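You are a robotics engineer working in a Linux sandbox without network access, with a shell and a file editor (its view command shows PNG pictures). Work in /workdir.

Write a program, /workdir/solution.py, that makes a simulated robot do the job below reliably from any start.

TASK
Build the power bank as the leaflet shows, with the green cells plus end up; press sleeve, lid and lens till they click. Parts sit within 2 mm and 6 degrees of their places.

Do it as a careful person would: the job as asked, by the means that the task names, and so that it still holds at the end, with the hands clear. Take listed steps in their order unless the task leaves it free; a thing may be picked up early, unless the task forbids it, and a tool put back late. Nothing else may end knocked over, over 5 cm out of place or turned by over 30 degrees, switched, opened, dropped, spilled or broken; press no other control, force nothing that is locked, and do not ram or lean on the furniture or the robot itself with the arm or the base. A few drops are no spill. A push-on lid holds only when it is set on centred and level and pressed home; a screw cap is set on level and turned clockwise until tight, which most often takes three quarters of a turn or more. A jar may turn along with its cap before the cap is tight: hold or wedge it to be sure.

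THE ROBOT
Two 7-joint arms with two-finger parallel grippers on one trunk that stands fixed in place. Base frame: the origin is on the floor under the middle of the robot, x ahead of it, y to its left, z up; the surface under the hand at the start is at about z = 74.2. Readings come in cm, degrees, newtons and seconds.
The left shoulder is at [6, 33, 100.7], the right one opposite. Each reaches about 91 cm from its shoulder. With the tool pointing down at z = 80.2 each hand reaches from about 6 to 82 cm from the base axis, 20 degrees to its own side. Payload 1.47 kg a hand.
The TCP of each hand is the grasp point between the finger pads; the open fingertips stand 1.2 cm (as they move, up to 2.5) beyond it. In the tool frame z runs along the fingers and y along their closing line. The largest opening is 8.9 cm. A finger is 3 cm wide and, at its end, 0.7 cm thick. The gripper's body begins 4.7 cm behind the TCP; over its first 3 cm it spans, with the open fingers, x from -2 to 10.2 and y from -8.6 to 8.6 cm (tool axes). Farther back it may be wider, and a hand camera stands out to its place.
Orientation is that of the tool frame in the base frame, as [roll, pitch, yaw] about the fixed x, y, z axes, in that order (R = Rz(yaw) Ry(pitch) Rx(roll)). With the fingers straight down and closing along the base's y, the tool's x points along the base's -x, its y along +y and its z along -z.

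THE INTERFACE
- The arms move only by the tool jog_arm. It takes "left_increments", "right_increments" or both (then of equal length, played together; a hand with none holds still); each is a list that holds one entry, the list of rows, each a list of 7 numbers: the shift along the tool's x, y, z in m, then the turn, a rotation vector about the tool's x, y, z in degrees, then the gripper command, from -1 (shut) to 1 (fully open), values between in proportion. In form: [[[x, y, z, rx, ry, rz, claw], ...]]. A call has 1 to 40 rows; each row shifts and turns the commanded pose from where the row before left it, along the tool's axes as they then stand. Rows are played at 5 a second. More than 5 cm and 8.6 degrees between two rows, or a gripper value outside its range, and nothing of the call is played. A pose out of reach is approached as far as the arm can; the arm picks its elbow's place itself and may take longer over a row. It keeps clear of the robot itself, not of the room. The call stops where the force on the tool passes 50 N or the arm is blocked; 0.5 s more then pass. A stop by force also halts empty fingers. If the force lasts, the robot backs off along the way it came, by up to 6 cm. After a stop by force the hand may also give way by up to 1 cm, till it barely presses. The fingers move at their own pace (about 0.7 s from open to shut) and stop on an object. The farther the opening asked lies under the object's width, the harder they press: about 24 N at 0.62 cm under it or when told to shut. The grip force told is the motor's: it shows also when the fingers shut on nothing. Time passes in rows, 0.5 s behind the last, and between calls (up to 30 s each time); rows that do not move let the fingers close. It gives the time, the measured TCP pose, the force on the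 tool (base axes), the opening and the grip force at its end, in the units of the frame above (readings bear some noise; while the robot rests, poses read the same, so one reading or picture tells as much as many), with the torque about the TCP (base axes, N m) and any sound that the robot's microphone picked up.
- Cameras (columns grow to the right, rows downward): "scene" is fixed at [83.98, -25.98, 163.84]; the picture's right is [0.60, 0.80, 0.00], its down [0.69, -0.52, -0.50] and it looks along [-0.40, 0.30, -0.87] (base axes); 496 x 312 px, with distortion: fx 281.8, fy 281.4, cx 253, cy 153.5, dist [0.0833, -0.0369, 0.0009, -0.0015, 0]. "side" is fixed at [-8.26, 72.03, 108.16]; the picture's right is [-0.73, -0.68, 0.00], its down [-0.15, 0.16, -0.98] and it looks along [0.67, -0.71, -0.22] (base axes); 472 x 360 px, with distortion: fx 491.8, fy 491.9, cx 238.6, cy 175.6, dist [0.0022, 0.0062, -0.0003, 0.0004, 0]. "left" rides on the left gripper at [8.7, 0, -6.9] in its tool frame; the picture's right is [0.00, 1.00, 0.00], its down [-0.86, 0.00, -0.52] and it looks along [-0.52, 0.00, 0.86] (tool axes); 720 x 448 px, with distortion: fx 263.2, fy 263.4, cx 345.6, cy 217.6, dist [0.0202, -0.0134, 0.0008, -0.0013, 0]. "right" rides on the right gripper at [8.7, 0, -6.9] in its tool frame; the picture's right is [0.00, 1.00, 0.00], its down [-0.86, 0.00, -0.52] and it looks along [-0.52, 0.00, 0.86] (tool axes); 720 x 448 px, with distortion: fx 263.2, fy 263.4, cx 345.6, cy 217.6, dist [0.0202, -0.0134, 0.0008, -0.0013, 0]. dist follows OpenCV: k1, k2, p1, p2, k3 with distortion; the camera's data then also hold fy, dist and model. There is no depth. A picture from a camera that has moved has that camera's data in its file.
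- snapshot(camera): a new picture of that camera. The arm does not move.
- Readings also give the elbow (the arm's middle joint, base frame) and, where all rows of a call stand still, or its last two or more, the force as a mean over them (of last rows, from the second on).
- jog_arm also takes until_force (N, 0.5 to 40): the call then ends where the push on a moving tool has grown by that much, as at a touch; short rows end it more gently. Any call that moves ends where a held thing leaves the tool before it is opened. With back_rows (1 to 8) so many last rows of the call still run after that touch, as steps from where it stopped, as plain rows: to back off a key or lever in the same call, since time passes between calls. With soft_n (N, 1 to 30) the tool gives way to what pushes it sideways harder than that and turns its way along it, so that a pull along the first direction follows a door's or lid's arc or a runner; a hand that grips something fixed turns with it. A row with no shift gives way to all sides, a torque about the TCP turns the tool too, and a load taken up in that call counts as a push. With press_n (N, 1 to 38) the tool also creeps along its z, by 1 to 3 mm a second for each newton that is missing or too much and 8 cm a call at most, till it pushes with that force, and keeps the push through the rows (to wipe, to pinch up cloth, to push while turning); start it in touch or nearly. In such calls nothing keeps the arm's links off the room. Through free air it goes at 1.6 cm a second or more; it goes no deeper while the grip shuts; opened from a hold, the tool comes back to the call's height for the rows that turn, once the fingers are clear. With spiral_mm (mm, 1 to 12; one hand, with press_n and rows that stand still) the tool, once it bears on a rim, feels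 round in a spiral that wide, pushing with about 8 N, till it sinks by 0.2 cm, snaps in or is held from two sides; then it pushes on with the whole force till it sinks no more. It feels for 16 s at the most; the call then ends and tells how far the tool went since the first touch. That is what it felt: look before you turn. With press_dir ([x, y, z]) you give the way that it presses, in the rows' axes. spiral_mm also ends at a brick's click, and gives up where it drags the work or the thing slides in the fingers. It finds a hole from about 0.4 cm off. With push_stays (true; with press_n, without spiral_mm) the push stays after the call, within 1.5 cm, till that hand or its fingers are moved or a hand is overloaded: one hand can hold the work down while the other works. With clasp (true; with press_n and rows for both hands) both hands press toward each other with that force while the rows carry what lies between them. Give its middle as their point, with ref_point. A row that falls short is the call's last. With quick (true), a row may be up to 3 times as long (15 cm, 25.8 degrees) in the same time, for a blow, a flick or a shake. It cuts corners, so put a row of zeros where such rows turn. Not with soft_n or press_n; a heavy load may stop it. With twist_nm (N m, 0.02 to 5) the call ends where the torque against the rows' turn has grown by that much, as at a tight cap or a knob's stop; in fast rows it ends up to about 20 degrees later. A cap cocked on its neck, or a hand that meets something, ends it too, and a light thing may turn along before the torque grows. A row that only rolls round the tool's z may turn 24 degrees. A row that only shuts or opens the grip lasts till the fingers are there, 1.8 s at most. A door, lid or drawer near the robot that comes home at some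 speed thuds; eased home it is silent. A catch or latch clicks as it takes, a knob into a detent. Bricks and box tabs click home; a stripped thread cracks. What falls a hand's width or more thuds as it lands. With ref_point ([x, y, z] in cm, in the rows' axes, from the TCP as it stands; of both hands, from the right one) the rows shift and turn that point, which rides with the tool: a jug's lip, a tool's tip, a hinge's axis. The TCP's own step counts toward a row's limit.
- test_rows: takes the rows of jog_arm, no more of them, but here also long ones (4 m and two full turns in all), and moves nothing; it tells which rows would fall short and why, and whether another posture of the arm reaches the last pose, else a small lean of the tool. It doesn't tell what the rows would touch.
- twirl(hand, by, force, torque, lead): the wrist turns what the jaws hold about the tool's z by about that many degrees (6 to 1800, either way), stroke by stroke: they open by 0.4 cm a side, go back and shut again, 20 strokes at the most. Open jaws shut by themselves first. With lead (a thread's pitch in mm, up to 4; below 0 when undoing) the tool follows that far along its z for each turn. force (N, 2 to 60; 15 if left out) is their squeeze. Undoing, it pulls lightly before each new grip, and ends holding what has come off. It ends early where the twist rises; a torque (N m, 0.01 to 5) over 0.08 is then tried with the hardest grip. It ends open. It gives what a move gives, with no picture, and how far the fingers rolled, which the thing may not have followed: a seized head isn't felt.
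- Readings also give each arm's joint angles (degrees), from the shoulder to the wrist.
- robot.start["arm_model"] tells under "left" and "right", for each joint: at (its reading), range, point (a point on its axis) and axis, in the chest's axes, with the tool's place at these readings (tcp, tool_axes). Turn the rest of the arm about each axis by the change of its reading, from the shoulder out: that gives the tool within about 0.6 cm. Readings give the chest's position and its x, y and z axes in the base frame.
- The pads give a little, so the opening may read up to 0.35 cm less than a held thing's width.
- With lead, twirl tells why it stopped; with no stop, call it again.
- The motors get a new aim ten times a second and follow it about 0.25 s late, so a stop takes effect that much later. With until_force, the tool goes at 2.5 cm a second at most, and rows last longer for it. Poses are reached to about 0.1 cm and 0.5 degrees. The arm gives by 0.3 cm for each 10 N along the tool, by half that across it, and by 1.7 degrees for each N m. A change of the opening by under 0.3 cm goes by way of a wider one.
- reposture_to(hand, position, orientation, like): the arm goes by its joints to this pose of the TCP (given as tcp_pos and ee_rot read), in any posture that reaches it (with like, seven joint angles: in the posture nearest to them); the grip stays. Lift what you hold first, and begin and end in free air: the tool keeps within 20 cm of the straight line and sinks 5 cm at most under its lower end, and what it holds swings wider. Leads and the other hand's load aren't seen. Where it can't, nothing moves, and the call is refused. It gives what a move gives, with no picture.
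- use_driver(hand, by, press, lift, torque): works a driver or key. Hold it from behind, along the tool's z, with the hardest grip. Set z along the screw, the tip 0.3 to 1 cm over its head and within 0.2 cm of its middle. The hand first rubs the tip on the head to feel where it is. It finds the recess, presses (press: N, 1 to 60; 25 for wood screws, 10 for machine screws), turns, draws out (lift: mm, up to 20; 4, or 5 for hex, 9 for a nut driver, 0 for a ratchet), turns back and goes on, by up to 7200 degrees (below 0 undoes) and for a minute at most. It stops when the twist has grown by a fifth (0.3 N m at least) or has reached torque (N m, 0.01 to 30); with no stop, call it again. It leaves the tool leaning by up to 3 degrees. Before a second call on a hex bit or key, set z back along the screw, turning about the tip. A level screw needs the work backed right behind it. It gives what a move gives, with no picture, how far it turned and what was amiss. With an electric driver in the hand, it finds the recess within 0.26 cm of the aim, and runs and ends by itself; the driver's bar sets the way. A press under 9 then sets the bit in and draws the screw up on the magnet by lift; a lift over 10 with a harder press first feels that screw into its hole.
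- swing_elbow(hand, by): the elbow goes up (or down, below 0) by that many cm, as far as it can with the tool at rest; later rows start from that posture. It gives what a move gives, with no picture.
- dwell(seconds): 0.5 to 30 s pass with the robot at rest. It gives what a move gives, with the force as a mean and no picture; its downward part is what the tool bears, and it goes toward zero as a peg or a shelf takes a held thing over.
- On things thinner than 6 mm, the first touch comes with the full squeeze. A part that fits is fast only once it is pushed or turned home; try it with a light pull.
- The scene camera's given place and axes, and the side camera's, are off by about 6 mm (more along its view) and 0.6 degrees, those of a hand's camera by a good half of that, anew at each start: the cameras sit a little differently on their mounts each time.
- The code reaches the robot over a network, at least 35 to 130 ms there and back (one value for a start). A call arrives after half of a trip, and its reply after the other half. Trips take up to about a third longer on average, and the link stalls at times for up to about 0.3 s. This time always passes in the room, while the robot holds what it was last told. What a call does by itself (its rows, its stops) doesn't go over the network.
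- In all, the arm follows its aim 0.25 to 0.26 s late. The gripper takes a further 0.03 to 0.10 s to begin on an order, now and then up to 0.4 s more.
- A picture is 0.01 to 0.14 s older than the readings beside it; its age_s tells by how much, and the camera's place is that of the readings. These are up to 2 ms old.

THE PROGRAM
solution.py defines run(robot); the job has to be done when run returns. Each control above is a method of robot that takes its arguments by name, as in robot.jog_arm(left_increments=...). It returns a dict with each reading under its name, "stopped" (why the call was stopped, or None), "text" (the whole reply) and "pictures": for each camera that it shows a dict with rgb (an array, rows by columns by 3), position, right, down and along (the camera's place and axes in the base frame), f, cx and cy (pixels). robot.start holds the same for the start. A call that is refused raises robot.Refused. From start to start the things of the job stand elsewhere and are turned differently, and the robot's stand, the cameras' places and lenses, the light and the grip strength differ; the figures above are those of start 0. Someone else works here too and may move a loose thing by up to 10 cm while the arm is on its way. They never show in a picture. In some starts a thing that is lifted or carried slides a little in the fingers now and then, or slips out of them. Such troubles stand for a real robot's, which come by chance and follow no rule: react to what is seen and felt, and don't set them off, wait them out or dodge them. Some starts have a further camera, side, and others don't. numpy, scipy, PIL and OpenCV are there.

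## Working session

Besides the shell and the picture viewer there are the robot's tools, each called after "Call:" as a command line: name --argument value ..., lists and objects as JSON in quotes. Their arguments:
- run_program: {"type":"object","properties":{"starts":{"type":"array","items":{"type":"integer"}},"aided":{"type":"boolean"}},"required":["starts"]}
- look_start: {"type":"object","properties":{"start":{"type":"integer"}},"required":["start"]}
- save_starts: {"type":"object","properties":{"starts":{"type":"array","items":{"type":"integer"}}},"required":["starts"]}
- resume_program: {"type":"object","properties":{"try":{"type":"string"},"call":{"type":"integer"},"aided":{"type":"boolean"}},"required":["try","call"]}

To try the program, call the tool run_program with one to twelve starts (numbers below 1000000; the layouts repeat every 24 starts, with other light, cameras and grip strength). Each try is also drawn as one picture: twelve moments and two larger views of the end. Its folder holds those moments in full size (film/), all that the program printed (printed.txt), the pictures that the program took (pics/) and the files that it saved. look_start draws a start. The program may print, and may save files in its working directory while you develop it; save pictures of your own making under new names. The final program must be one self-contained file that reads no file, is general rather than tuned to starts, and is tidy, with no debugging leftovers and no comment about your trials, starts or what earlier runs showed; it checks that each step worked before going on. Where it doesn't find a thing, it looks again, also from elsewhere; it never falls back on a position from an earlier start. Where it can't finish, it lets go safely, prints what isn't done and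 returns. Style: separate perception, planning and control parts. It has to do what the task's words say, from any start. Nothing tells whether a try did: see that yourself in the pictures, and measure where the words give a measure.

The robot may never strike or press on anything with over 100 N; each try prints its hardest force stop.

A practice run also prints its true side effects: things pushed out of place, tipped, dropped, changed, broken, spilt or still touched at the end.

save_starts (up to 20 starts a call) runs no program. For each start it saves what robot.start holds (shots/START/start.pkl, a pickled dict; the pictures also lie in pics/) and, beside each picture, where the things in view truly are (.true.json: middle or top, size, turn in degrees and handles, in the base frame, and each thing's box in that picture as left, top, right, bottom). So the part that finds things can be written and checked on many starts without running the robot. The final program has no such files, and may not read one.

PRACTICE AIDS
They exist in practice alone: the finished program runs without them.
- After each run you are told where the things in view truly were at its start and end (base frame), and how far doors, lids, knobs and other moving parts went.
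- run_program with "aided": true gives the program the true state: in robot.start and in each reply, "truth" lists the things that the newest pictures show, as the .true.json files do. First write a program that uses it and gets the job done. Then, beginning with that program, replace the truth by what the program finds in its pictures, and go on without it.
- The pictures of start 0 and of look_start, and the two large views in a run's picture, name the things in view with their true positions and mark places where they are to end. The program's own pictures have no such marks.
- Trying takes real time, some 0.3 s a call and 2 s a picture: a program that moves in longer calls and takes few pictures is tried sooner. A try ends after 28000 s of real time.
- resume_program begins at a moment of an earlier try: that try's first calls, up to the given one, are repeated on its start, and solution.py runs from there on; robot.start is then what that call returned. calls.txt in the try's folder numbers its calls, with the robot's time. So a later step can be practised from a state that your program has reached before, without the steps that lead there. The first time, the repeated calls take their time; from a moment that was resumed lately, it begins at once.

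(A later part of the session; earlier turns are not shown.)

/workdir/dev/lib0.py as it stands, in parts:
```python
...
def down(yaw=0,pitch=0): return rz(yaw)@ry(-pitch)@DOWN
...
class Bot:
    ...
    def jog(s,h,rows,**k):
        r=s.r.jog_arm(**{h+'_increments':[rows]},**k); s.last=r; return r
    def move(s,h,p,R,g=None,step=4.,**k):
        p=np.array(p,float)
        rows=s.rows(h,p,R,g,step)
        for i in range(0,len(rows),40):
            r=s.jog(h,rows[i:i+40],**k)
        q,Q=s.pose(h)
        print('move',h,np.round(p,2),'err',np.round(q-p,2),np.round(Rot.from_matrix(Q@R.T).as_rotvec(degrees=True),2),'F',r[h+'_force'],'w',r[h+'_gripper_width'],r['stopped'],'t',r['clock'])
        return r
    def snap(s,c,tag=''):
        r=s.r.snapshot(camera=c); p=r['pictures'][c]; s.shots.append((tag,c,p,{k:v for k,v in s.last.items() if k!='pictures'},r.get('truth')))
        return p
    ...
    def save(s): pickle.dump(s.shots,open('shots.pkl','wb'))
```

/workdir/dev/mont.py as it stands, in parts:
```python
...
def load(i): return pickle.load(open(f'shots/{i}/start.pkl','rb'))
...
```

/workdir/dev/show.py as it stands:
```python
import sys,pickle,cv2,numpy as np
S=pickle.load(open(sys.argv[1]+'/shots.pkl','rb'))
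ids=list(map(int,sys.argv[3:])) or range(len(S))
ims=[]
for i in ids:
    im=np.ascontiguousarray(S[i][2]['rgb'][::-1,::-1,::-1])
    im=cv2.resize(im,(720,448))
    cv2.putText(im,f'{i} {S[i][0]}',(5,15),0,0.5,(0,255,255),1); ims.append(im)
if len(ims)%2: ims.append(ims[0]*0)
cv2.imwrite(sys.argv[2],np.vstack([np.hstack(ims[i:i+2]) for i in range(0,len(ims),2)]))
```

View /workdir/runs/005_start0/film.png

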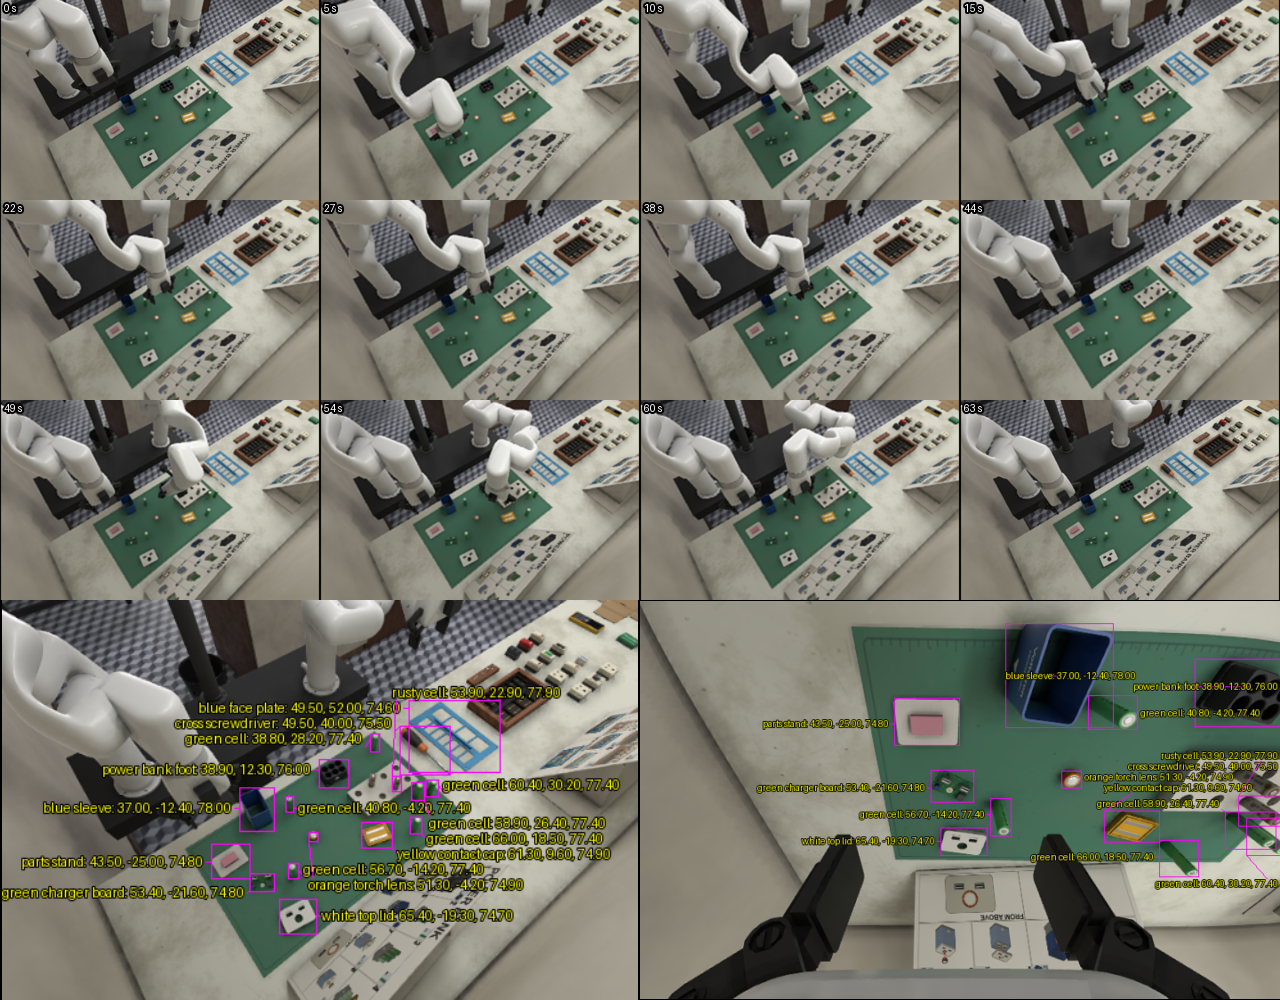

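```bash
cd /workdir; python3 dev/show.py runs/005_start0 dev/m.png 10 11 13 15; cat > dev/geo.py <<'E'
import numpy as np, cv2, pickle
from scipy.spatial.transform import Rotation as Rot
class View:
    def __init__(s,p):
        s.rgb=p['rgb']; s.f=np.array([p['f'],p.get('fy',p['f'])]); s.c=np.array([p['cx'],p['cy']]); s.d=np.array(p.get('dist',np.zeros(5)),float)
        s.R0=Rot.from_matrix(np.array([p['right'],p['down'],p['along']]).T).as_matrix(); s.t0=np.array(p['position'],float)
        s.fix(np.zeros(6))
    def fix(s,x):
        s.R=s.R0@Rot.from_rotvec(x[3:6]).as_matrix(); s.t=s.t0+s.R0@x[:3]
    def proj(s,P):
        q=(np.asarray(P)-s.t)@s.R; z=np.maximum(q[...,2],1e-3)
        x,y=q[...,0]/z,q[...,1]/z; r=np.minimum(x*x+y*y,3.2); k1,k2,p1,p2,k3=s.d
        g=1+r*(k1+r*(k2+r*k3))
        return np.stack([(x*g+2*p1*x*y+p2*(r+2*x*x))*s.f[0]+s.c[0],(y*g+p1*(r+2*y*y)+2*p2*x*y)*s.f[1]+s.c[1]],-1)
    def norm(s,uv):
        K=np.array([[s.f[0],0,s.c[0]],[0,s.f[1],s.c[1]],[0,0,1]])
        n=cv2.undistortPointsIter(np.asarray(uv,float).reshape(-1,1,2),K,s.d,None,None,(3,30,1e-9)).reshape(-1,2)
        return np.c_[n,np.ones(len(n))]
    def ray(s,uv): return s.norm(uv)@s.R.T
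    def onz(s,uv,z):
        d=s.ray(uv); return s.t+d*((z-s.t[2])/d[:,2])[:,None]
    def ortho(s,x0,x1,y0,y1,z,res,interp=cv2.INTER_CUBIC):
        X,Y=np.meshgrid(np.arange(x0,x1,res),np.arange(y0,y1,res),indexing='ij')
        uv=s.proj(np.stack([X,Y,np.full_like(X,z)],-1)).astype(np.float32)
        return cv2.remap(s.rgb,uv[...,0],uv[...,1],interp),uv
E
cat > dev/ba.py <<'E'
import sys; sys.path.insert(0,'dev')
from geo import *
from scipy.optimize import least_squares
import time
def feats(v,res=0.07):
    c=v.onz([[v.c[0],v.c[1]-40]],74.2)[0]
    x0,y0=c[0]-25,c[1]-25
    im,uv=v.ortho(x0,x0+50,y0,y0+50,74.2,res)
    h,w=v.rgb.shape[:2]
    m=np.zeros((h,w),np.uint8); m[4:400,30:-30]=1
    cv2.fillPoly(m,[np.array([[210,255],[260,255],[260,448],[0,448],[0,400],[100,360]]),np.array([[490,255],[435,255],[435,448],[720,448],[720,400],[600,360]])],0)
    mm=cv2.remap(m,uv[...,0],uv[...,1],cv2.INTER_NEAREST)
    mm=cv2.erode(mm,np.ones((9,9),np.uint8))
    g=cv2.cvtColor(im,cv2.COLOR_RGB2GRAY)
    k,d=cv2.SIFT_create(1500,contrastThreshold=0.01,enable_precise_upscale=True).detectAndCompute(g,mm)
    P=np.array([[x0+a.pt[1]*res,y0+a.pt[0]*res,74.2] for a in k])
    return v.proj(P),d,np.array([a.angle for a in k]),P
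def matches(V):
    F=[feats(v) for v in V]; print([len(f[0]) for f in F])
    M=[]
    bf=cv2.BFMatcher()
    for i in range(len(V)):
        for j in range(i):
            ms=bf.knnMatch(F[i][1],F[j][1],2)
            for a,b in ms:
                if a.distance<0.75*b.distance and abs((F[i][2][a.queryIdx]-F[j][2][a.trainIdx]+180)%360-180)<12:
                    M.append((i,j,*F[i][0][a.queryIdx],*F[j][0][a.trainIdx]))
    return np.array(M)
def resid(V,M,N1,N2,x):
    for v in V: v.fix(x)
    I,J=M[:,0].astype(int),M[:,1].astype(int)
    R=np.array([v.R for v in V]);T=np.array([v.t for v in V])
    a=np.einsum('nij,nj->ni',R[I],N1);b=np.einsum('nij,nj->ni',R[J],N2)
    a/=np.linalg.norm(a,axis=1)[:,None];b/=np.linalg.norm(b,axis=1)[:,None]
    n=np.cross(a,b); s=np.linalg.norm(n,axis=1); n/=s[:,None]
    d=T[J]-T[I]
    ta=np.einsum('ni,ni->n',np.cross(d,b),n)/s; tb=np.einsum('ni,ni->n',np.cross(d,a),n)/s
    return np.einsum('ni,ni->n',d,n),(T[I]+a*ta[:,None]+T[J]+b*tb[:,None])/2,s
def calib(V):
    M=matches(V)
    N1=np.array([V[int(m[0])].norm(m[2:4])[0] for m in M]);N2=np.array([V[int(m[1])].norm(m[4:6])[0] for m in M])
    x=np.zeros(6)
    for thr in (1.2,0.3,0.12):
        e,P,s=resid(V,M,N1,N2,x)
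        k=(abs(e)<thr)&(P[:,2]>72)&(P[:,2]<84)&(s>0.1)
        r=least_squares(lambda x:resid(V,M[k],N1[k],N2[k],x)[0],x,loss='cauchy',f_scale=thr/4,x_scale=[1,1,1,.03,.03,.03]); x=r.x
        e,P,s=resid(V,M,N1,N2,x)
        print(k.sum(),len(k),np.round(x[:3],3),np.round(np.degrees(x[3:]),3),'mad',np.median(abs(e[k])))
    cov=np.linalg.inv(r.jac.T@r.jac)*(1.5*np.median(abs(e[k])))**2; sd=np.sqrt(np.diag(cov)); print('sd',np.round(sd[:3],3),np.round(np.degrees(sd[3:]),3))
    z=P[k&(s>0.3),2]; h,b=np.histogram(z,np.arange(73.5,75,0.05)); print(list(zip(np.round(b,2).tolist(),h.tolist())))
    return x,M[k],e[k],P[k]
if __name__=='__main__':
    S=pickle.load(open(sys.argv[1]+'/shots.pkl','rb'))
    out={}
    for h in ('right','left'):
        V=[View(s[2]) for s in S if s[1]==h and s[0]=='cal']
        if not V: continue
        t=time.time();x,M,e,P=calib(V);print(time.time()-t); out[h]=x
        for i in range(len(V)):
            print(' '.join('%6.3f'%np.median(e[(M[:,0]==i)&(M[:,1]==j)]) if ((M[:,0]==i)&(M[:,1]==j)).sum()>5 else '     -' for j in range(i)))
    pickle.dump(out,open(sys.argv[1]+'/cal.pkl','wb'))
E
python3 dev/ba.py runs/005_start0
```

```text
[915, 585, 880, 1166, 1009, 1135, 746, 868, 897, 858]
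1034 1858 [-0.088  0.085 -0.171] [-0.172  0.176 -0.247] mad 0.07339180170222476
911 1858 [-0.101  0.074 -0.23 ] [-0.207  0.193 -0.174] mad 0.059642497940295414
689 1858 [-0.148  0.056 -0.281] [-0.257  0.269 -0.144] mad 0.04228360183117097
sd [0.037 0.034 0.046] [0.055 0.061 0.053]
[(73.5, 0), (73.55, 0), (73.6, 1), (73.65, 3), (73.7, 4), (73.75, 11), (73.8, 14), (73.85, 21), (73.9, 22), (73.95, 17), (74.0, 25), (74.05, 27), (74.1, 13), (74.15, 13), (74.2, 19), (74.25, 9), (74.3, 12), (74.35, 6), (74.4, 16), (74.45, 9), (74.5, 5), (74.55, 6), (74.6, 5), (74.65, 4), (74.7, 3), (74.75, 1), (74.8, 1), (74.85, 2), (74.9, 3)]
1.893876314163208

 0.005
 0.068      -
 0.059  0.072 -0.031
     -      -  0.024  0.004
-0.007  0.019 -0.072 -0.001  0.069
-0.009  0.022 -0.026 -0.034      -  0.009
-0.003 -0.014 -0.062 -0.029      -  0.030  0.067
 0.000      - -0.061  0.026 -0.038  0.034  0.037 -0.002
-0.026  0.063      -  0.093 -0.003  0.071      -      -  0.064
[609, 510, 770, 575, 594, 644, 623, 686, 615, 410]
361 3566 [-0.312 -0.008  0.098] [-0.545  0.533  0.567] mad 0.04808008274410458
339 3566 [-0.231 -0.035  0.089] [-0.596  0.377  0.491] mad 0.04018619809510415
306 3566 [-0.177 -0.094  0.068] [-0.712  0.279  0.418] mad 0.03362094658281345
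sd [0.045 0.052 0.041] [0.084 0.084 0.073]
[(73.5, 0), (73.55, 0), (73.6, 0), (73.65, 1), (73.7, 1), (73.75, 0), (73.8, 0), (73.85, 0), (73.9, 0), (73.95, 1), (74.0, 3), (74.05, 2), (74.1, 1), (74.15, 12), (74.2, 19), (74.25, 14), (74.3, 5), (74.35, 7), (74.4, 1), (74.45, 0), (74.5, 0), (74.55, 0), (74.6, 0), (74.65, 0), (74.7, 0), (74.75, 0), (74.8, 0), (74.85, 0), (74.9, 1)]
1.5367693901062012

 0.045
 0.049  0.017
 0.029 -0.058 -0.025
     - -0.030  0.007      -
     - -0.037 -0.009      -      -
     - -0.023 -0.019  0.033      -      -
 0.016 -0.036 -0.016      -      -      -      -
     -      - -0.005      -      -      -      -      -
     -      -  0.003 -0.004  0.001      - -0.001  0.039  0.026
```

View /workdir/dev/m.png

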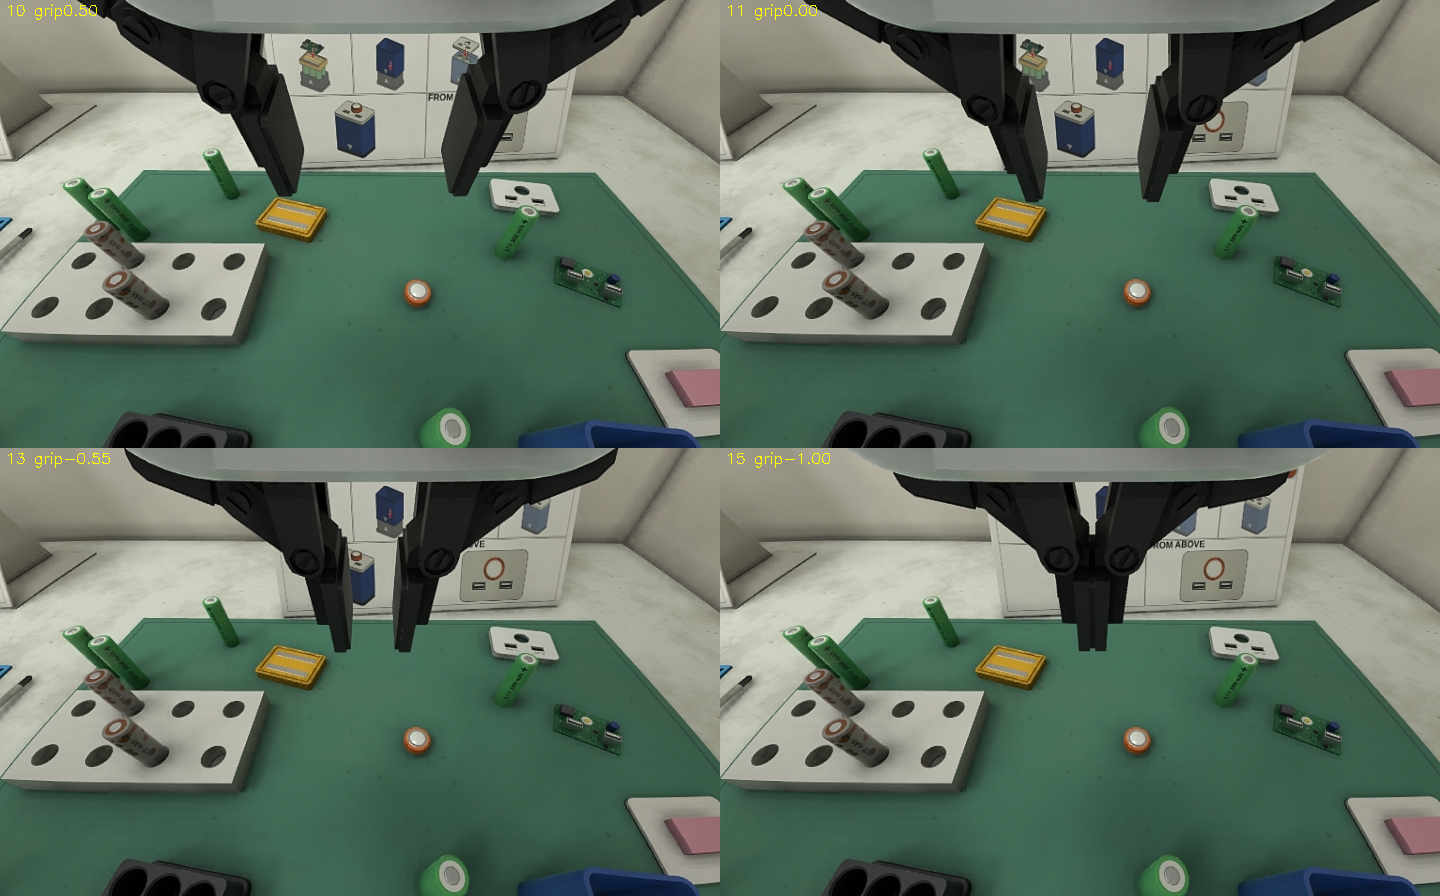

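```bash
cd /workdir; cat > dev/ba2.py <<'E'
import sys; sys.path.insert(0,'dev')
from ba import *
np.set_printoptions(precision=3,suppress=True,linewidth=200)
S=pickle.load(open(sys.argv[1]+'/shots.pkl','rb'))
h=sys.argv[2]
SS=[s for s in S if s[1]==h and s[0]=='cal']
V=[View(s[2]) for s in SS]
x,M,e,P=calib(V)
M=matches(V)
I,J=M[:,0].astype(int),M[:,1].astype(int)
f0,c0,d0=V[0].f.copy(),V[0].c.copy(),V[0].d.copy()
def res(x,K,D,M,full=False):
    I,J=M[:,0].astype(int),M[:,1].astype(int)
    v=V[0]; v.f=f0+K[:2]; v.c=c0+K[2:4]; v.d=d0+np.r_[K[4:8],0]
    N1=v.norm(M[:,2:4]);N2=v.norm(M[:,4:6])
    for i,v in enumerate(V): v.fix(x+D[i])
    R=np.array([v.R for v in V]);T=np.array([v.t for v in V])
    a=np.einsum('nij,nj->ni',R[I],N1);b=np.einsum('nij,nj->ni',R[J],N2)
    a/=np.linalg.norm(a,axis=1)[:,None];b/=np.linalg.norm(b,axis=1)[:,None]
    n=np.cross(a,b); s=np.linalg.norm(n,axis=1); n/=s[:,None]
    d=T[J]-T[I]
    ta=np.einsum('ni,ni->n',np.cross(d,b),n)/s; tb=np.einsum('ni,ni->n',np.cross(d,a),n)/s
    if full: return np.einsum('ni,ni->n',d,n),(T[I]+a*ta[:,None]+T[J]+b*tb[:,None])/2,s
    return np.einsum('ni,ni->n',d,n)
n=len(V)
e,P,s=res(x,np.zeros(8),np.zeros((n,6)),M,True)
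k=(abs(e)<0.3)&(P[:,2]>73)&(P[:,2]<82)&(s>0.1); M=M[k]
for name,fk,fd in (('intr',1,0),('view',0,1),('both',1,1)):
    def f(p):
        D=p[14:].reshape(n,6)*fd
        return np.r_[res(p[:6],p[6:14]*fk,D,M),0.02*(p[14:].reshape(n,6)/[.1,.1,.1,.003,.003,.003]).ravel(),0.02*p[6:14]/[5,5,5,5,.05,.05,.01,.01]]
    r=least_squares(f,np.r_[x,np.zeros(8+6*n)],loss='soft_l1',f_scale=0.03,x_scale='jac',max_nfev=30)
    p=r.x; print(name,'mad',np.median(abs(r.fun[:len(M)])),p[:3],np.degrees(p[3:6]),p[6:14])
    if fd: print(p[14:].reshape(n,6)*[1,1,1,57.3,57.3,57.3])
    e,P,s=res(p[:6],p[6:14]*fk,p[14:].reshape(n,6)*fd,M,True)
    z=P[(s>0.3),2]; hh,b=np.histogram(z,np.arange(73.5,75,0.05)); print(hh)
E
python3 dev/ba2.py runs/005_start0 right | tail -28
```

```text
[(73.5, 0), (73.55, 0), (73.6, 1), (73.65, 3), (73.7, 4), (73.75, 11), (73.8, 14), (73.85, 21), (73.9, 22), (73.95, 17), (74.0, 25), (74.05, 27), (74.1, 13), (74.15, 13), (74.2, 19), (74.25, 9), (74.3, 12), (74.35, 6), (74.4, 16), (74.45, 9), (74.5, 5), (74.55, 6), (74.6, 5), (74.65, 4), (74.7, 3), (74.75, 1), (74.8, 1), (74.85, 2), (74.9, 3)]
[905, 581, 897, 1160, 1002, 1137, 743, 870, 891, 879]
intr mad 0.056987558107046477 [-0.267 -0.058 -0.088] [-0.05  -0.272 -0.235] [-1.571 -1.144 -3.643 -2.037  0.007 -0.005 -0.    -0.003]
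[ 0  1  1  2 10  8 20 11 16 23 40 37 18 15 20 15 16 12 11  8 10  5  6  5  2  2  2  2  2]
view mad 0.004603557233065603 [-2.023 -0.59  13.063] [-0.16   0.043  0.015] [ 0.  0. -0.  0. -0. -0.  0.  0.]
[[12.03   2.207  3.675 -0.009  0.062  0.07 ]
 [11.912 -2.629 -0.602  0.123 -0.007  0.07 ]
 [ 0.081  2.225  0.655 -0.042 -0.028  0.1  ]
 [-2.584 -0.28  -0.247 -0.032 -0.014 -0.038]
 [-2.604  3.419  1.226  0.038  0.227 -0.265]
 [ 0.004 -0.084 -0.433  0.005 -0.098  0.005]
 [ 0.003  0.053 -0.379 -0.039 -0.05   0.05 ]
 [-0.091 -0.671  0.157  0.034 -0.086  0.076]
 [ 1.26   4.334  3.176 -0.106  0.065 -0.019]
 [-3.739 -0.782 -1.007  0.031 -0.022 -0.128]]
[0 0 0 0 0 0 0 0 0 0 0 0 0 0 0 0 0 0 0 0 0 0 0 0 0 0 0 0 0]
both mad 0.004714179040795269 [-2.012 -0.618 12.973] [ 0.099 -0.237  0.014] [-1.415 -0.992 -1.689 -2.083  0.006 -0.003 -0.    -0.002]
[[11.885  2.169  3.631  0.005  0.118  0.061]
 [11.775 -2.601 -0.595  0.114  0.013  0.045]
 [ 0.082  2.195  0.649 -0.132 -0.047  0.091]
 [-2.558 -0.28  -0.245 -0.051 -0.033 -0.026]
 [-2.576  3.38   1.213  0.007  0.201 -0.254]
 [ 0.004 -0.083 -0.428  0.043 -0.11   0.006]
 [ 0.003  0.052 -0.377 -0.009 -0.032  0.061]
 [-0.091 -0.658  0.156 -0.036 -0.063  0.071]
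 [ 1.24   4.277  3.135 -0.033  0.063 -0.001]
 [-3.692 -0.785 -1.002  0.092 -0.069 -0.128]]
[0 0 0 0 0 0 0 0 0 0 0 0 0 0 0 0 0 0 0 0 0 0 0 0 0 0 0 0 0]
```

```bash
cd /workdir; sed -i "s|    return np.einsum('ni,ni->n',d,n)$|    return np.einsum('ni,ni->n',d,n)*30/np.sqrt(ta*ta+tb*tb)|" dev/ba2.py; python3 dev/ba2.py runs/005_start0 right | tail -26;  python3 dev/ba2.py runs/005_start0 left | tail -26
```

```text
intr mad 0.039160262753861516 [-0.231 -0.035 -0.363] [-0.226 -0.382 -0.23 ] [ 0.86   1.276 -3.824 -0.945  0.011 -0.008  0.    -0.004]
[ 1  1  1  8  9 11 16 17 15 42 30 27 18 15 15 15 17 15  9  9  7  3  7  4  2  1  1  4  3]
view mad 0.013493284364709349 [-0.033  0.184 -0.441] [-0.164  0.052  0.009] [ 0.  0. -0.  0.  0.  0. -0. -0.]
[[ 0.005  0.042 -0.028  0.032  0.016  0.083]
 [ 0.002 -0.046  0.005  0.095 -0.064  0.063]
 [-0.028 -0.003  0.012 -0.022 -0.078  0.103]
 [-0.004 -0.014  0.01  -0.068  0.002 -0.05 ]
 [-0.023  0.054  0.042  0.095  0.309 -0.26 ]
 [ 0.047  0.015  0.012 -0.01  -0.119  0.005]
 [ 0.02  -0.005 -0.011 -0.061 -0.072  0.049]
 [-0.047 -0.035  0.023  0.051 -0.086  0.066]
 [-0.014 -0.031 -0.059 -0.13   0.124 -0.002]
 [ 0.041  0.024 -0.01   0.014  0.071 -0.135]]
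[ 2  0  1  0  0  0  1  0  2  1  0  5 16 11 36 85 43 19 11 12  9 15 13  8  9  6  3  4  3]
both mad 0.013021165024838181 [-0.055  0.057 -0.233] [-0.093 -0.148  0.021] [ 0.032  0.517 -1.024 -0.96   0.009 -0.003  0.001 -0.001]
[[-0.013  0.03   0.012  0.039  0.203  0.165]
 [ 0.01  -0.046  0.015  0.12   0.099  0.096]
 [-0.018 -0.016  0.013 -0.186 -0.144  0.093]
 [-0.001 -0.015  0.012 -0.1   -0.107 -0.076]
 [-0.012  0.064  0.05   0.008  0.218 -0.286]
 [ 0.051  0.028 -0.004  0.056 -0.132  0.001]
 [ 0.013 -0.004 -0.039 -0.004 -0.064  0.057]
 [-0.056 -0.026  0.011  0.021 -0.069  0.073]
 [-0.021 -0.033 -0.041 -0.131  0.143 -0.016]
 [ 0.049  0.021 -0.029  0.156 -0.076 -0.211]]
[ 1  0  0  1  0  0  1  1  2 10 13 15 21 39 77 28 18 13 10  9 19  7 12  5  5  3  4  4  2]
intr mad 0.020686186175759964 [-0.443 -0.262 -0.347] [-1.897  0.716  0.605] [ 4.788  6.225 -0.51   4.091 -0.001  0.001  0.006 -0.   ]
[ 1  0  1  0  0  3  5  5 15 14 13  5  4  0  5  3  3  0  3  2  0  0  1  1  0  0  1  2  1]
view mad 0.014870640871820549 [-0.214  0.027 -0.032] [-0.526  0.422  0.257] [ 0. -0.  0.  0. -0.  0.  0.  0.]
[[ 0.042  0.009  0.013  0.084  0.012 -0.089]
 [-0.05   0.036  0.026  0.181  0.018  0.039]
 [ 0.011 -0.033  0.026 -0.032 -0.171 -0.087]
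 [-0.116 -0.013 -0.017 -0.052  0.119  0.116]
 [-0.047 -0.041 -0.057 -0.081  0.126 -0.151]
 [ 0.035  0.008  0.007  0.008 -0.025 -0.009]
 [ 0.048  0.003 -0.029 -0.009 -0.043 -0.004]
 [ 0.048  0.011  0.025  0.034 -0.061  0.01 ]
 [ 0.004  0.011  0.044  0.059 -0.034 -0.007]
 [ 0.003  0.007 -0.042 -0.201  0.051  0.208]]
[ 0  0  0  0  0  0  0  2  0  2  5  4  2  5  4 22 21  7  2  1  0  1  3  0  1  1  0  0  0]
both mad 0.015359863612583988 [-0.069  0.303 -0.871] [-1.776  0.421  0.591] [ 8.313  9.063  2.61   7.996  0.014 -0.006  0.005  0.   ]
[[ 0.03   0.003 -0.09  -0.065  0.031 -0.336]
 [-0.088  0.113 -0.034  0.297 -0.057 -0.012]
 [ 0.037 -0.06   0.107  0.037 -0.144  0.071]
 [-0.161 -0.018 -0.021 -0.018  0.13   0.202]
 [-0.039 -0.027 -0.047 -0.055  0.11  -0.145]
 [ 0.046 -0.001  0.016 -0.014 -0.036 -0.014]
 [ 0.048 -0.006 -0.033 -0.043 -0.03   0.007]
 [ 0.051  0.019  0.038  0.044 -0.059  0.011]
 [-0.    -0.001  0.044  0.021 -0.022  0.005]
 [ 0.021 -0.004  0.027 -0.115  0.083  0.116]]
[ 0  0  0  0  1  2  0  3  4  0  1  0  1  2  2  3 12 18 12  2  2  1  2  0  1  0  1  0  2]
```

```bash
cd /workdir; cat dev/lib0.py > solution.py; cat >> solution.py <<'E'
def run(robot):
    b=Bot(robot); h='right'
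    b.move('left',[35,40,104],down(0,0))
    b.move(h,[52,0,90],down(-20,-10)); b.snap(h,'0')
    c=0
    for d in (0.3,0.1,0.05,0.05,0.05,0.05,-0.05,-0.05,-0.05,-0.05,-0.1,-0.3):
        c+=d
        b.jog(h,[[d/100,0,0,0,0,0,1]]); b.snap(h,'%.2f'%c)
    for k in range(2):
      for d in ([3,0,0,0,0,0],[-3,0,0,0,0,0],[0,3,0,0,0,0],[0,-3,0,0,0,0],[0,0,-3,0,0,0],[0,0,3,0,0,0],[0,0,0,0,0,8],[0,0,0,0,0,-8]):
        d=np.array(d)*[.01,.01,.01,1,1,1]
        b.jog(h,[[*d,1]]); b.jog(h,[[*(-d),1]]); b.snap(h,'0')
    b.save()
E
```

```text
(no output)
```

Call:
run_program --starts '[0]' --aided true

```text
start 0: the program ran to its end; ended at 46 s after 75 calls; force stops 0; side effects: none; picture: runs/006_start0/film.png
truly, at the start (base frame, cm): power bank foot middle [38.9, 12.3, 76.0], turned 82.0 degrees; green cell middle [60.4, 30.2, 77.4], turned -48.0 degrees; green cell middle [38.8, 28.2, 77.4], turned 45.0 degrees; green cell middle [40.8, -4.2, 77.4], turned -129.0 degrees; green cell middle [58.9, 26.4, 77.4], turned 90.0 degrees; green cell middle [66.0, 18.5, 77.4], turned -149.0 degrees; green cell middle [56.7, -14.2, 77.4], turned -176.0 degrees; yellow contact cap middle [61.3, 9.6, 74.9], turned 73.0 degrees; green charger board middle [53.4, -21.6, 74.8], turned -118.0 degrees; blue sleeve middle [37.0, -12.4, 78.0], turned -7.0 degrees; white top lid middle [65.4, -19.3, 74.7], turned -100.0 degrees; orange torch lens middle [51.3, -4.2, 74.9], turned -53.0 degrees; rusty cell middle [49.1, 18.1, 77.9], turned -90.0 degrees; rusty cell middle [53.9, 22.9, 77.9], turned -90.0 degrees; cell rack middle [51.5, 20.5, 75.3], turned -90.0 degrees; cross screwdriver middle [49.5, 40.0, 75.5], turned 0.0 degrees
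truly, at the end (base frame, cm): power bank foot middle [38.9, 12.3, 76.0], turned 82.0 degrees; green cell middle [60.4, 30.2, 77.4], turned -48.0 degrees; green cell middle [38.8, 28.2, 77.4], turned 45.0 degrees; green cell middle [40.8, -4.2, 77.4], turned -129.0 degrees; green cell middle [58.9, 26.4, 77.4], turned 90.0 degrees; green cell middle [66.0, 18.5, 77.4], turned -149.0 degrees; green cell middle [56.7, -14.2, 77.4], turned -176.0 degrees; yellow contact cap middle [61.3, 9.6, 74.9], turned 73.0 degrees; green charger board middle [53.4, -21.6, 74.8], turned -118.0 degrees; blue sleeve middle [37.0, -12.4, 78.0], turned -7.0 degrees; white top lid middle [65.4, -19.3, 74.7], turned -100.0 degrees; orange torch lens middle [51.3, -4.2, 74.9], turned -53.0 degrees; rusty cell middle [49.1, 18.1, 77.9], turned -90.0 degrees; cell rack middle [51.5, 20.5, 75.3], turned -90.0 degrees; rusty cell middle [53.9, 22.9, 77.9], turned -90.0 degrees; parts stand middle [43.5, -25.0, 74.8], turned -90.0 degrees
move left [ 35.  40. 104.] err [-0.01  0.   -0.12] [-0.2 -0.1 -0.1] F [0.0, 0.6, -0.6] w 8.86 None t 1.8
move right [52.  0. 90.] err [0.12 0.04 0.1 ] [-0.15  0.16 -0.07] F [1.1, 0.3, 0.5] w 8.86 None t 4.1
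```

```bash
cd /workdir; cat > dev/rep.py <<'E'
import sys; sys.path.insert(0,'dev')
from geo import *
from scipy.optimize import least_squares
np.set_printoptions(precision=3,suppress=True,linewidth=200)
S=pickle.load(open(sys.argv[1]+'/shots.pkl','rb'))
V=[View(s[2]) for s in S]
g=[cv2.cvtColor(v.rgb,cv2.COLOR_RGB2GRAY) for v in V]
m=np.zeros((448,720),np.uint8); m[5:250,20:-20]=1
p0=cv2.goodFeaturesToTrack(g[0],200,0.01,6,mask=m)
P=V[0].onz(p0[:,0],75)
c=np.array([[345.,217]])
for i,v in enumerate(V):
    p1,st,_=cv2.calcOpticalFlowPyrLK(g[0],g[i],p0,None,winSize=(15,15))
    d=(p1-p0)[:,0]
    pred=v.proj(P)-p0[:,0]
    k=np.linalg.norm(p0[:,0]-[345,150],axis=1)<200
    print(S[i][0],'seen',np.median(d[k],0),'pred',np.median(pred[k],0),'dt',(v.t-V[0].t)@V[0].R, Rot.from_matrix(V[0].R.T@v.R).as_rotvec(degrees=True),S[i][3]['right_joint angles'])
E
python3 dev/rep.py runs/006_start0
```

```text
0 seen [0. 0.] pred [ 0. -0.] dt [0. 0. 0.] [0. 0. 0.] [58.8, 30.9, -33.5, 90.1, 25.1, 72.4, -141.3]
0.30 seen [0.153 5.504] pred [-1.356  4.698] dt [-0.044 -0.339 -0.172] [-0.054  0.203 -0.021] [59.3, 30.3, -33.4, 91.2, 25.0, 71.8, -141.2]
0.40 seen [-0.412  6.637] pred [-2.012  6.007] dt [-0.006 -0.432 -0.208] [-0.051  0.198 -0.029] [59.4, 30.2, -33.3, 91.3, 24.9, 71.8, -141.1]
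0.45 seen [-0.301  6.478] pred [-1.868  5.917] dt [-0.012 -0.42  -0.204] [-0.043  0.187 -0.014] [59.3, 30.2, -33.3, 91.3, 24.9, 71.8, -141.1]
0.50 seen [-1.459  7.804] pred [-3.247  7.17 ] dt [ 0.029 -0.461 -0.348] [-0.036  0.212 -0.031] [59.5, 30.1, -33.3, 91.3, 24.9, 71.8, -140.9]
0.55 seen [-1.314  7.603] pred [-3.017  7.007] dt [ 0.024 -0.452 -0.334] [-0.034  0.194 -0.028] [59.4, 30.1, -33.3, 91.3, 24.9, 71.8, -140.9]
0.60 seen [-0.793  8.766] pred [-2.672  8.752] dt [-0.041 -0.579 -0.414] [-0.057  0.201 -0.009] [59.6, 29.8, -33.3, 91.7, 24.8, 71.7, -140.8]
0.55 seen [-0.789  9.223] pred [-2.238  8.763] dt [-0.051 -0.586 -0.385] [-0.045  0.172 -0.012] [59.6, 29.8, -33.3, 91.7, 24.8, 71.7, -140.9]
0.50 seen [-0.882  7.43 ] pred [-2.402  6.963] dt [ 0.002 -0.472 -0.288] [-0.042  0.188 -0.048] [59.4, 30.1, -33.3, 91.3, 24.8, 71.8, -140.9]
0.45 seen [-0.872  7.723] pred [-2.376  6.921] dt [-0.008 -0.466 -0.296] [-0.046  0.194 -0.034] [59.4, 30.1, -33.3, 91.3, 24.8, 71.8, -140.9]
0.40 seen [-0.422  6.485] pred [-1.918  5.635] dt [-0.037 -0.373 -0.271] [-0.056  0.187 -0.002] [59.2, 30.1, -33.3, 91.2, 24.8, 71.9, -141.0]
0.30 seen [0.027 4.985] pred [-1.312  4.735] dt [-0.008 -0.349 -0.123] [-0.027  0.161 -0.035] [59.1, 30.4, -33.2, 91.0, 24.9, 71.9, -141.1]
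0.00 seen [-0.358  0.765] pred [-1.606  0.269] dt [ 0.027 -0.025 -0.052] [-0.036  0.199 -0.027] [58.6, 30.8, -33.1, 90.3, 25.0, 72.2, -141.3]
0 seen [0.719 0.741] pred [-1.09   0.373] dt [ 0.005 -0.045 -0.007] [-0.041  0.181 -0.009] [57.8, 30.6, -32.0, 90.5, 24.4, 71.9, -141.0]
0 seen [0.063 0.648] pred [-0.844  0.31 ] dt [ 0.012 -0.045  0.047] [-0.049  0.169 -0.038] [58.8, 30.8, -33.3, 90.5, 25.2, 72.0, -141.5]
0 seen [-0.144  1.473] pred [-1.619  0.378] dt [ 0.01  -0.025 -0.095] [-0.05   0.208 -0.039] [58.0, 30.4, -32.1, 90.5, 24.4, 72.0, -141.0]
0 seen [1.206 1.712] pred [-0.264  0.835] dt [-0.063 -0.074 -0.039] [-0.04   0.158 -0.051] [58.8, 30.7, -33.2, 90.7, 25.0, 72.0, -141.4]
0 seen [1.588 1.216] pred [-0.104  0.467] dt [-0.093 -0.037 -0.046] [-0.029  0.184 -0.043] [57.9, 30.3, -32.0, 90.7, 24.3, 71.8, -141.0]
0 seen [-0.061  0.384] pred [-1.223 -0.21 ] dt [-0.003 -0.009 -0.003] [-0.085  0.222 -0.013] [58.3, 30.7, -32.7, 90.5, 24.8, 71.9, -141.2]
0 seen [0.615 0.172] pred [-1.02  -0.533] dt [ 0.054 -0.126  0.005] [-0.352  0.083  0.109] [58.0, 30.3, -32.0, 90.8, 24.1, 71.5, -140.6]
0 seen [0.21  1.777] pred [-1.821  0.598] dt [ 0.011 -0.046 -0.039] [-0.028  0.295 -0.045] [58.6, 30.6, -33.0, 90.7, 24.9, 71.9, -141.4]
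0 seen [1.615 1.52 ] pred [-0.124  0.404] dt [-0.1   -0.076  0.004] [-0.094  0.227  0.014] [57.8, 30.3, -31.9, 90.9, 24.3, 71.6, -141.0]
0 seen [0.093 1.377] pred [-0.702  0.77 ] dt [-0.064 -0.118 -0.013] [-0.127  0.254 -0.   ] [58.6, 30.4, -32.8, 90.8, 24.8, 71.7, -141.2]
0 seen [-0.952  2.151] pred [-2.611  1.446] dt [ 0.067 -0.138 -0.096] [-0.116  0.244  0.015] [59.3, 30.8, -33.8, 90.6, 25.3, 72.1, -141.4]
0 seen [1.394 1.631] pred [-0.234  1.692] dt [-0.053 -0.175 -0.024] [-0.105  0.135  0.039] [58.5, 30.4, -32.7, 90.9, 24.6, 71.7, -141.0]
0 seen [ 0.365 -0.061] pred [-0.688 -0.216] dt [-0.025 -0.033  0.052] [-0.089  0.215  0.043] [59.0, 30.8, -33.6, 90.5, 25.3, 72.0, -141.5]
0 seen [-0.015  2.926] pred [-1.664  1.681] dt [-0.003 -0.205 -0.057] [-0.176  0.28   0.02 ] [58.3, 30.3, -32.3, 91.0, 24.5, 71.5, -141.0]
0 seen [-0.124  1.733] pred [-1.651  0.87 ] dt [ 0.013 -0.074 -0.029] [-0.     0.198  0.2  ] [59.0, 30.7, -33.5, 90.7, 25.3, 72.0, -141.3]
0 seen [-1.431  0.956] pred [-2.871  0.996] dt [-0.    -0.109 -0.042] [-0.064  0.395  0.313] [58.4, 30.2, -32.6, 91.1, 24.9, 71.4, -141.1]
```

```bash
cd /workdir; cat > dev/orth.py <<'E'
import sys; sys.path.insert(0,'dev')
from geo import *
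def local(v,c,yaw,z,hx=4.5,hy=3.5,res=0.0125,gain=1,gamma=1,grid=True):
    X,Y=np.meshgrid(np.arange(-hx,hx,res),np.arange(hy,-hy,-res))
    a=np.radians(yaw)
    P=np.stack([c[0]+X*np.cos(a)-Y*np.sin(a),c[1]+X*np.sin(a)+Y*np.cos(a),np.full_like(X,z)],-1)
    uv=v.proj(P).astype(np.float32)
    im=cv2.remap(v.rgb,uv[...,0],uv[...,1],cv2.INTER_CUBIC)
    im=np.clip(255*(im/255.*gain)**gamma,0,255).astype(np.uint8)
    if grid:
        for x in np.arange(-int(hx),int(hx)+.1,1):
            for y in np.arange(-int(hy),int(hy)+.1,1):
                cv2.drawMarker(im,(int(round((x+hx)/res)),int(round((hy-y)/res))),(255,0,255),cv2.MARKER_CROSS,9 if x or y else 21,1)
    return im
if __name__=='__main__':
    S=pickle.load(open('runs/004_start0/shots.pkl','rb'))
    x=np.r_[-0.033,0.184,-0.441,np.radians([-0.164,0.052,0.009])]
    def V(i):
        v=View(S[i][2]); v.fix(x); return v
    ims=[local(V(17),[38.9,12.3],82,77.8,gamma=0.5),local(V(15),[61.3,9.6],73,75.55),local(V(11),[53.4,-21.6],-118,75.5),local(V(11),[53.4,-21.6],-118,74.36,gamma=0.7),local(V(8),[65.4,-19.3],-100,75.2),local(V(19),[37,-12.4],-7,81.9,gamma=0.6)]
    cv2.imwrite('dev/m.png',np.vstack([np.hstack(ims[i:i+2]) for i in (0,2,4)])[:,:,::-1])
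E
python3 dev/orth.py
```

```text
(no output)
```

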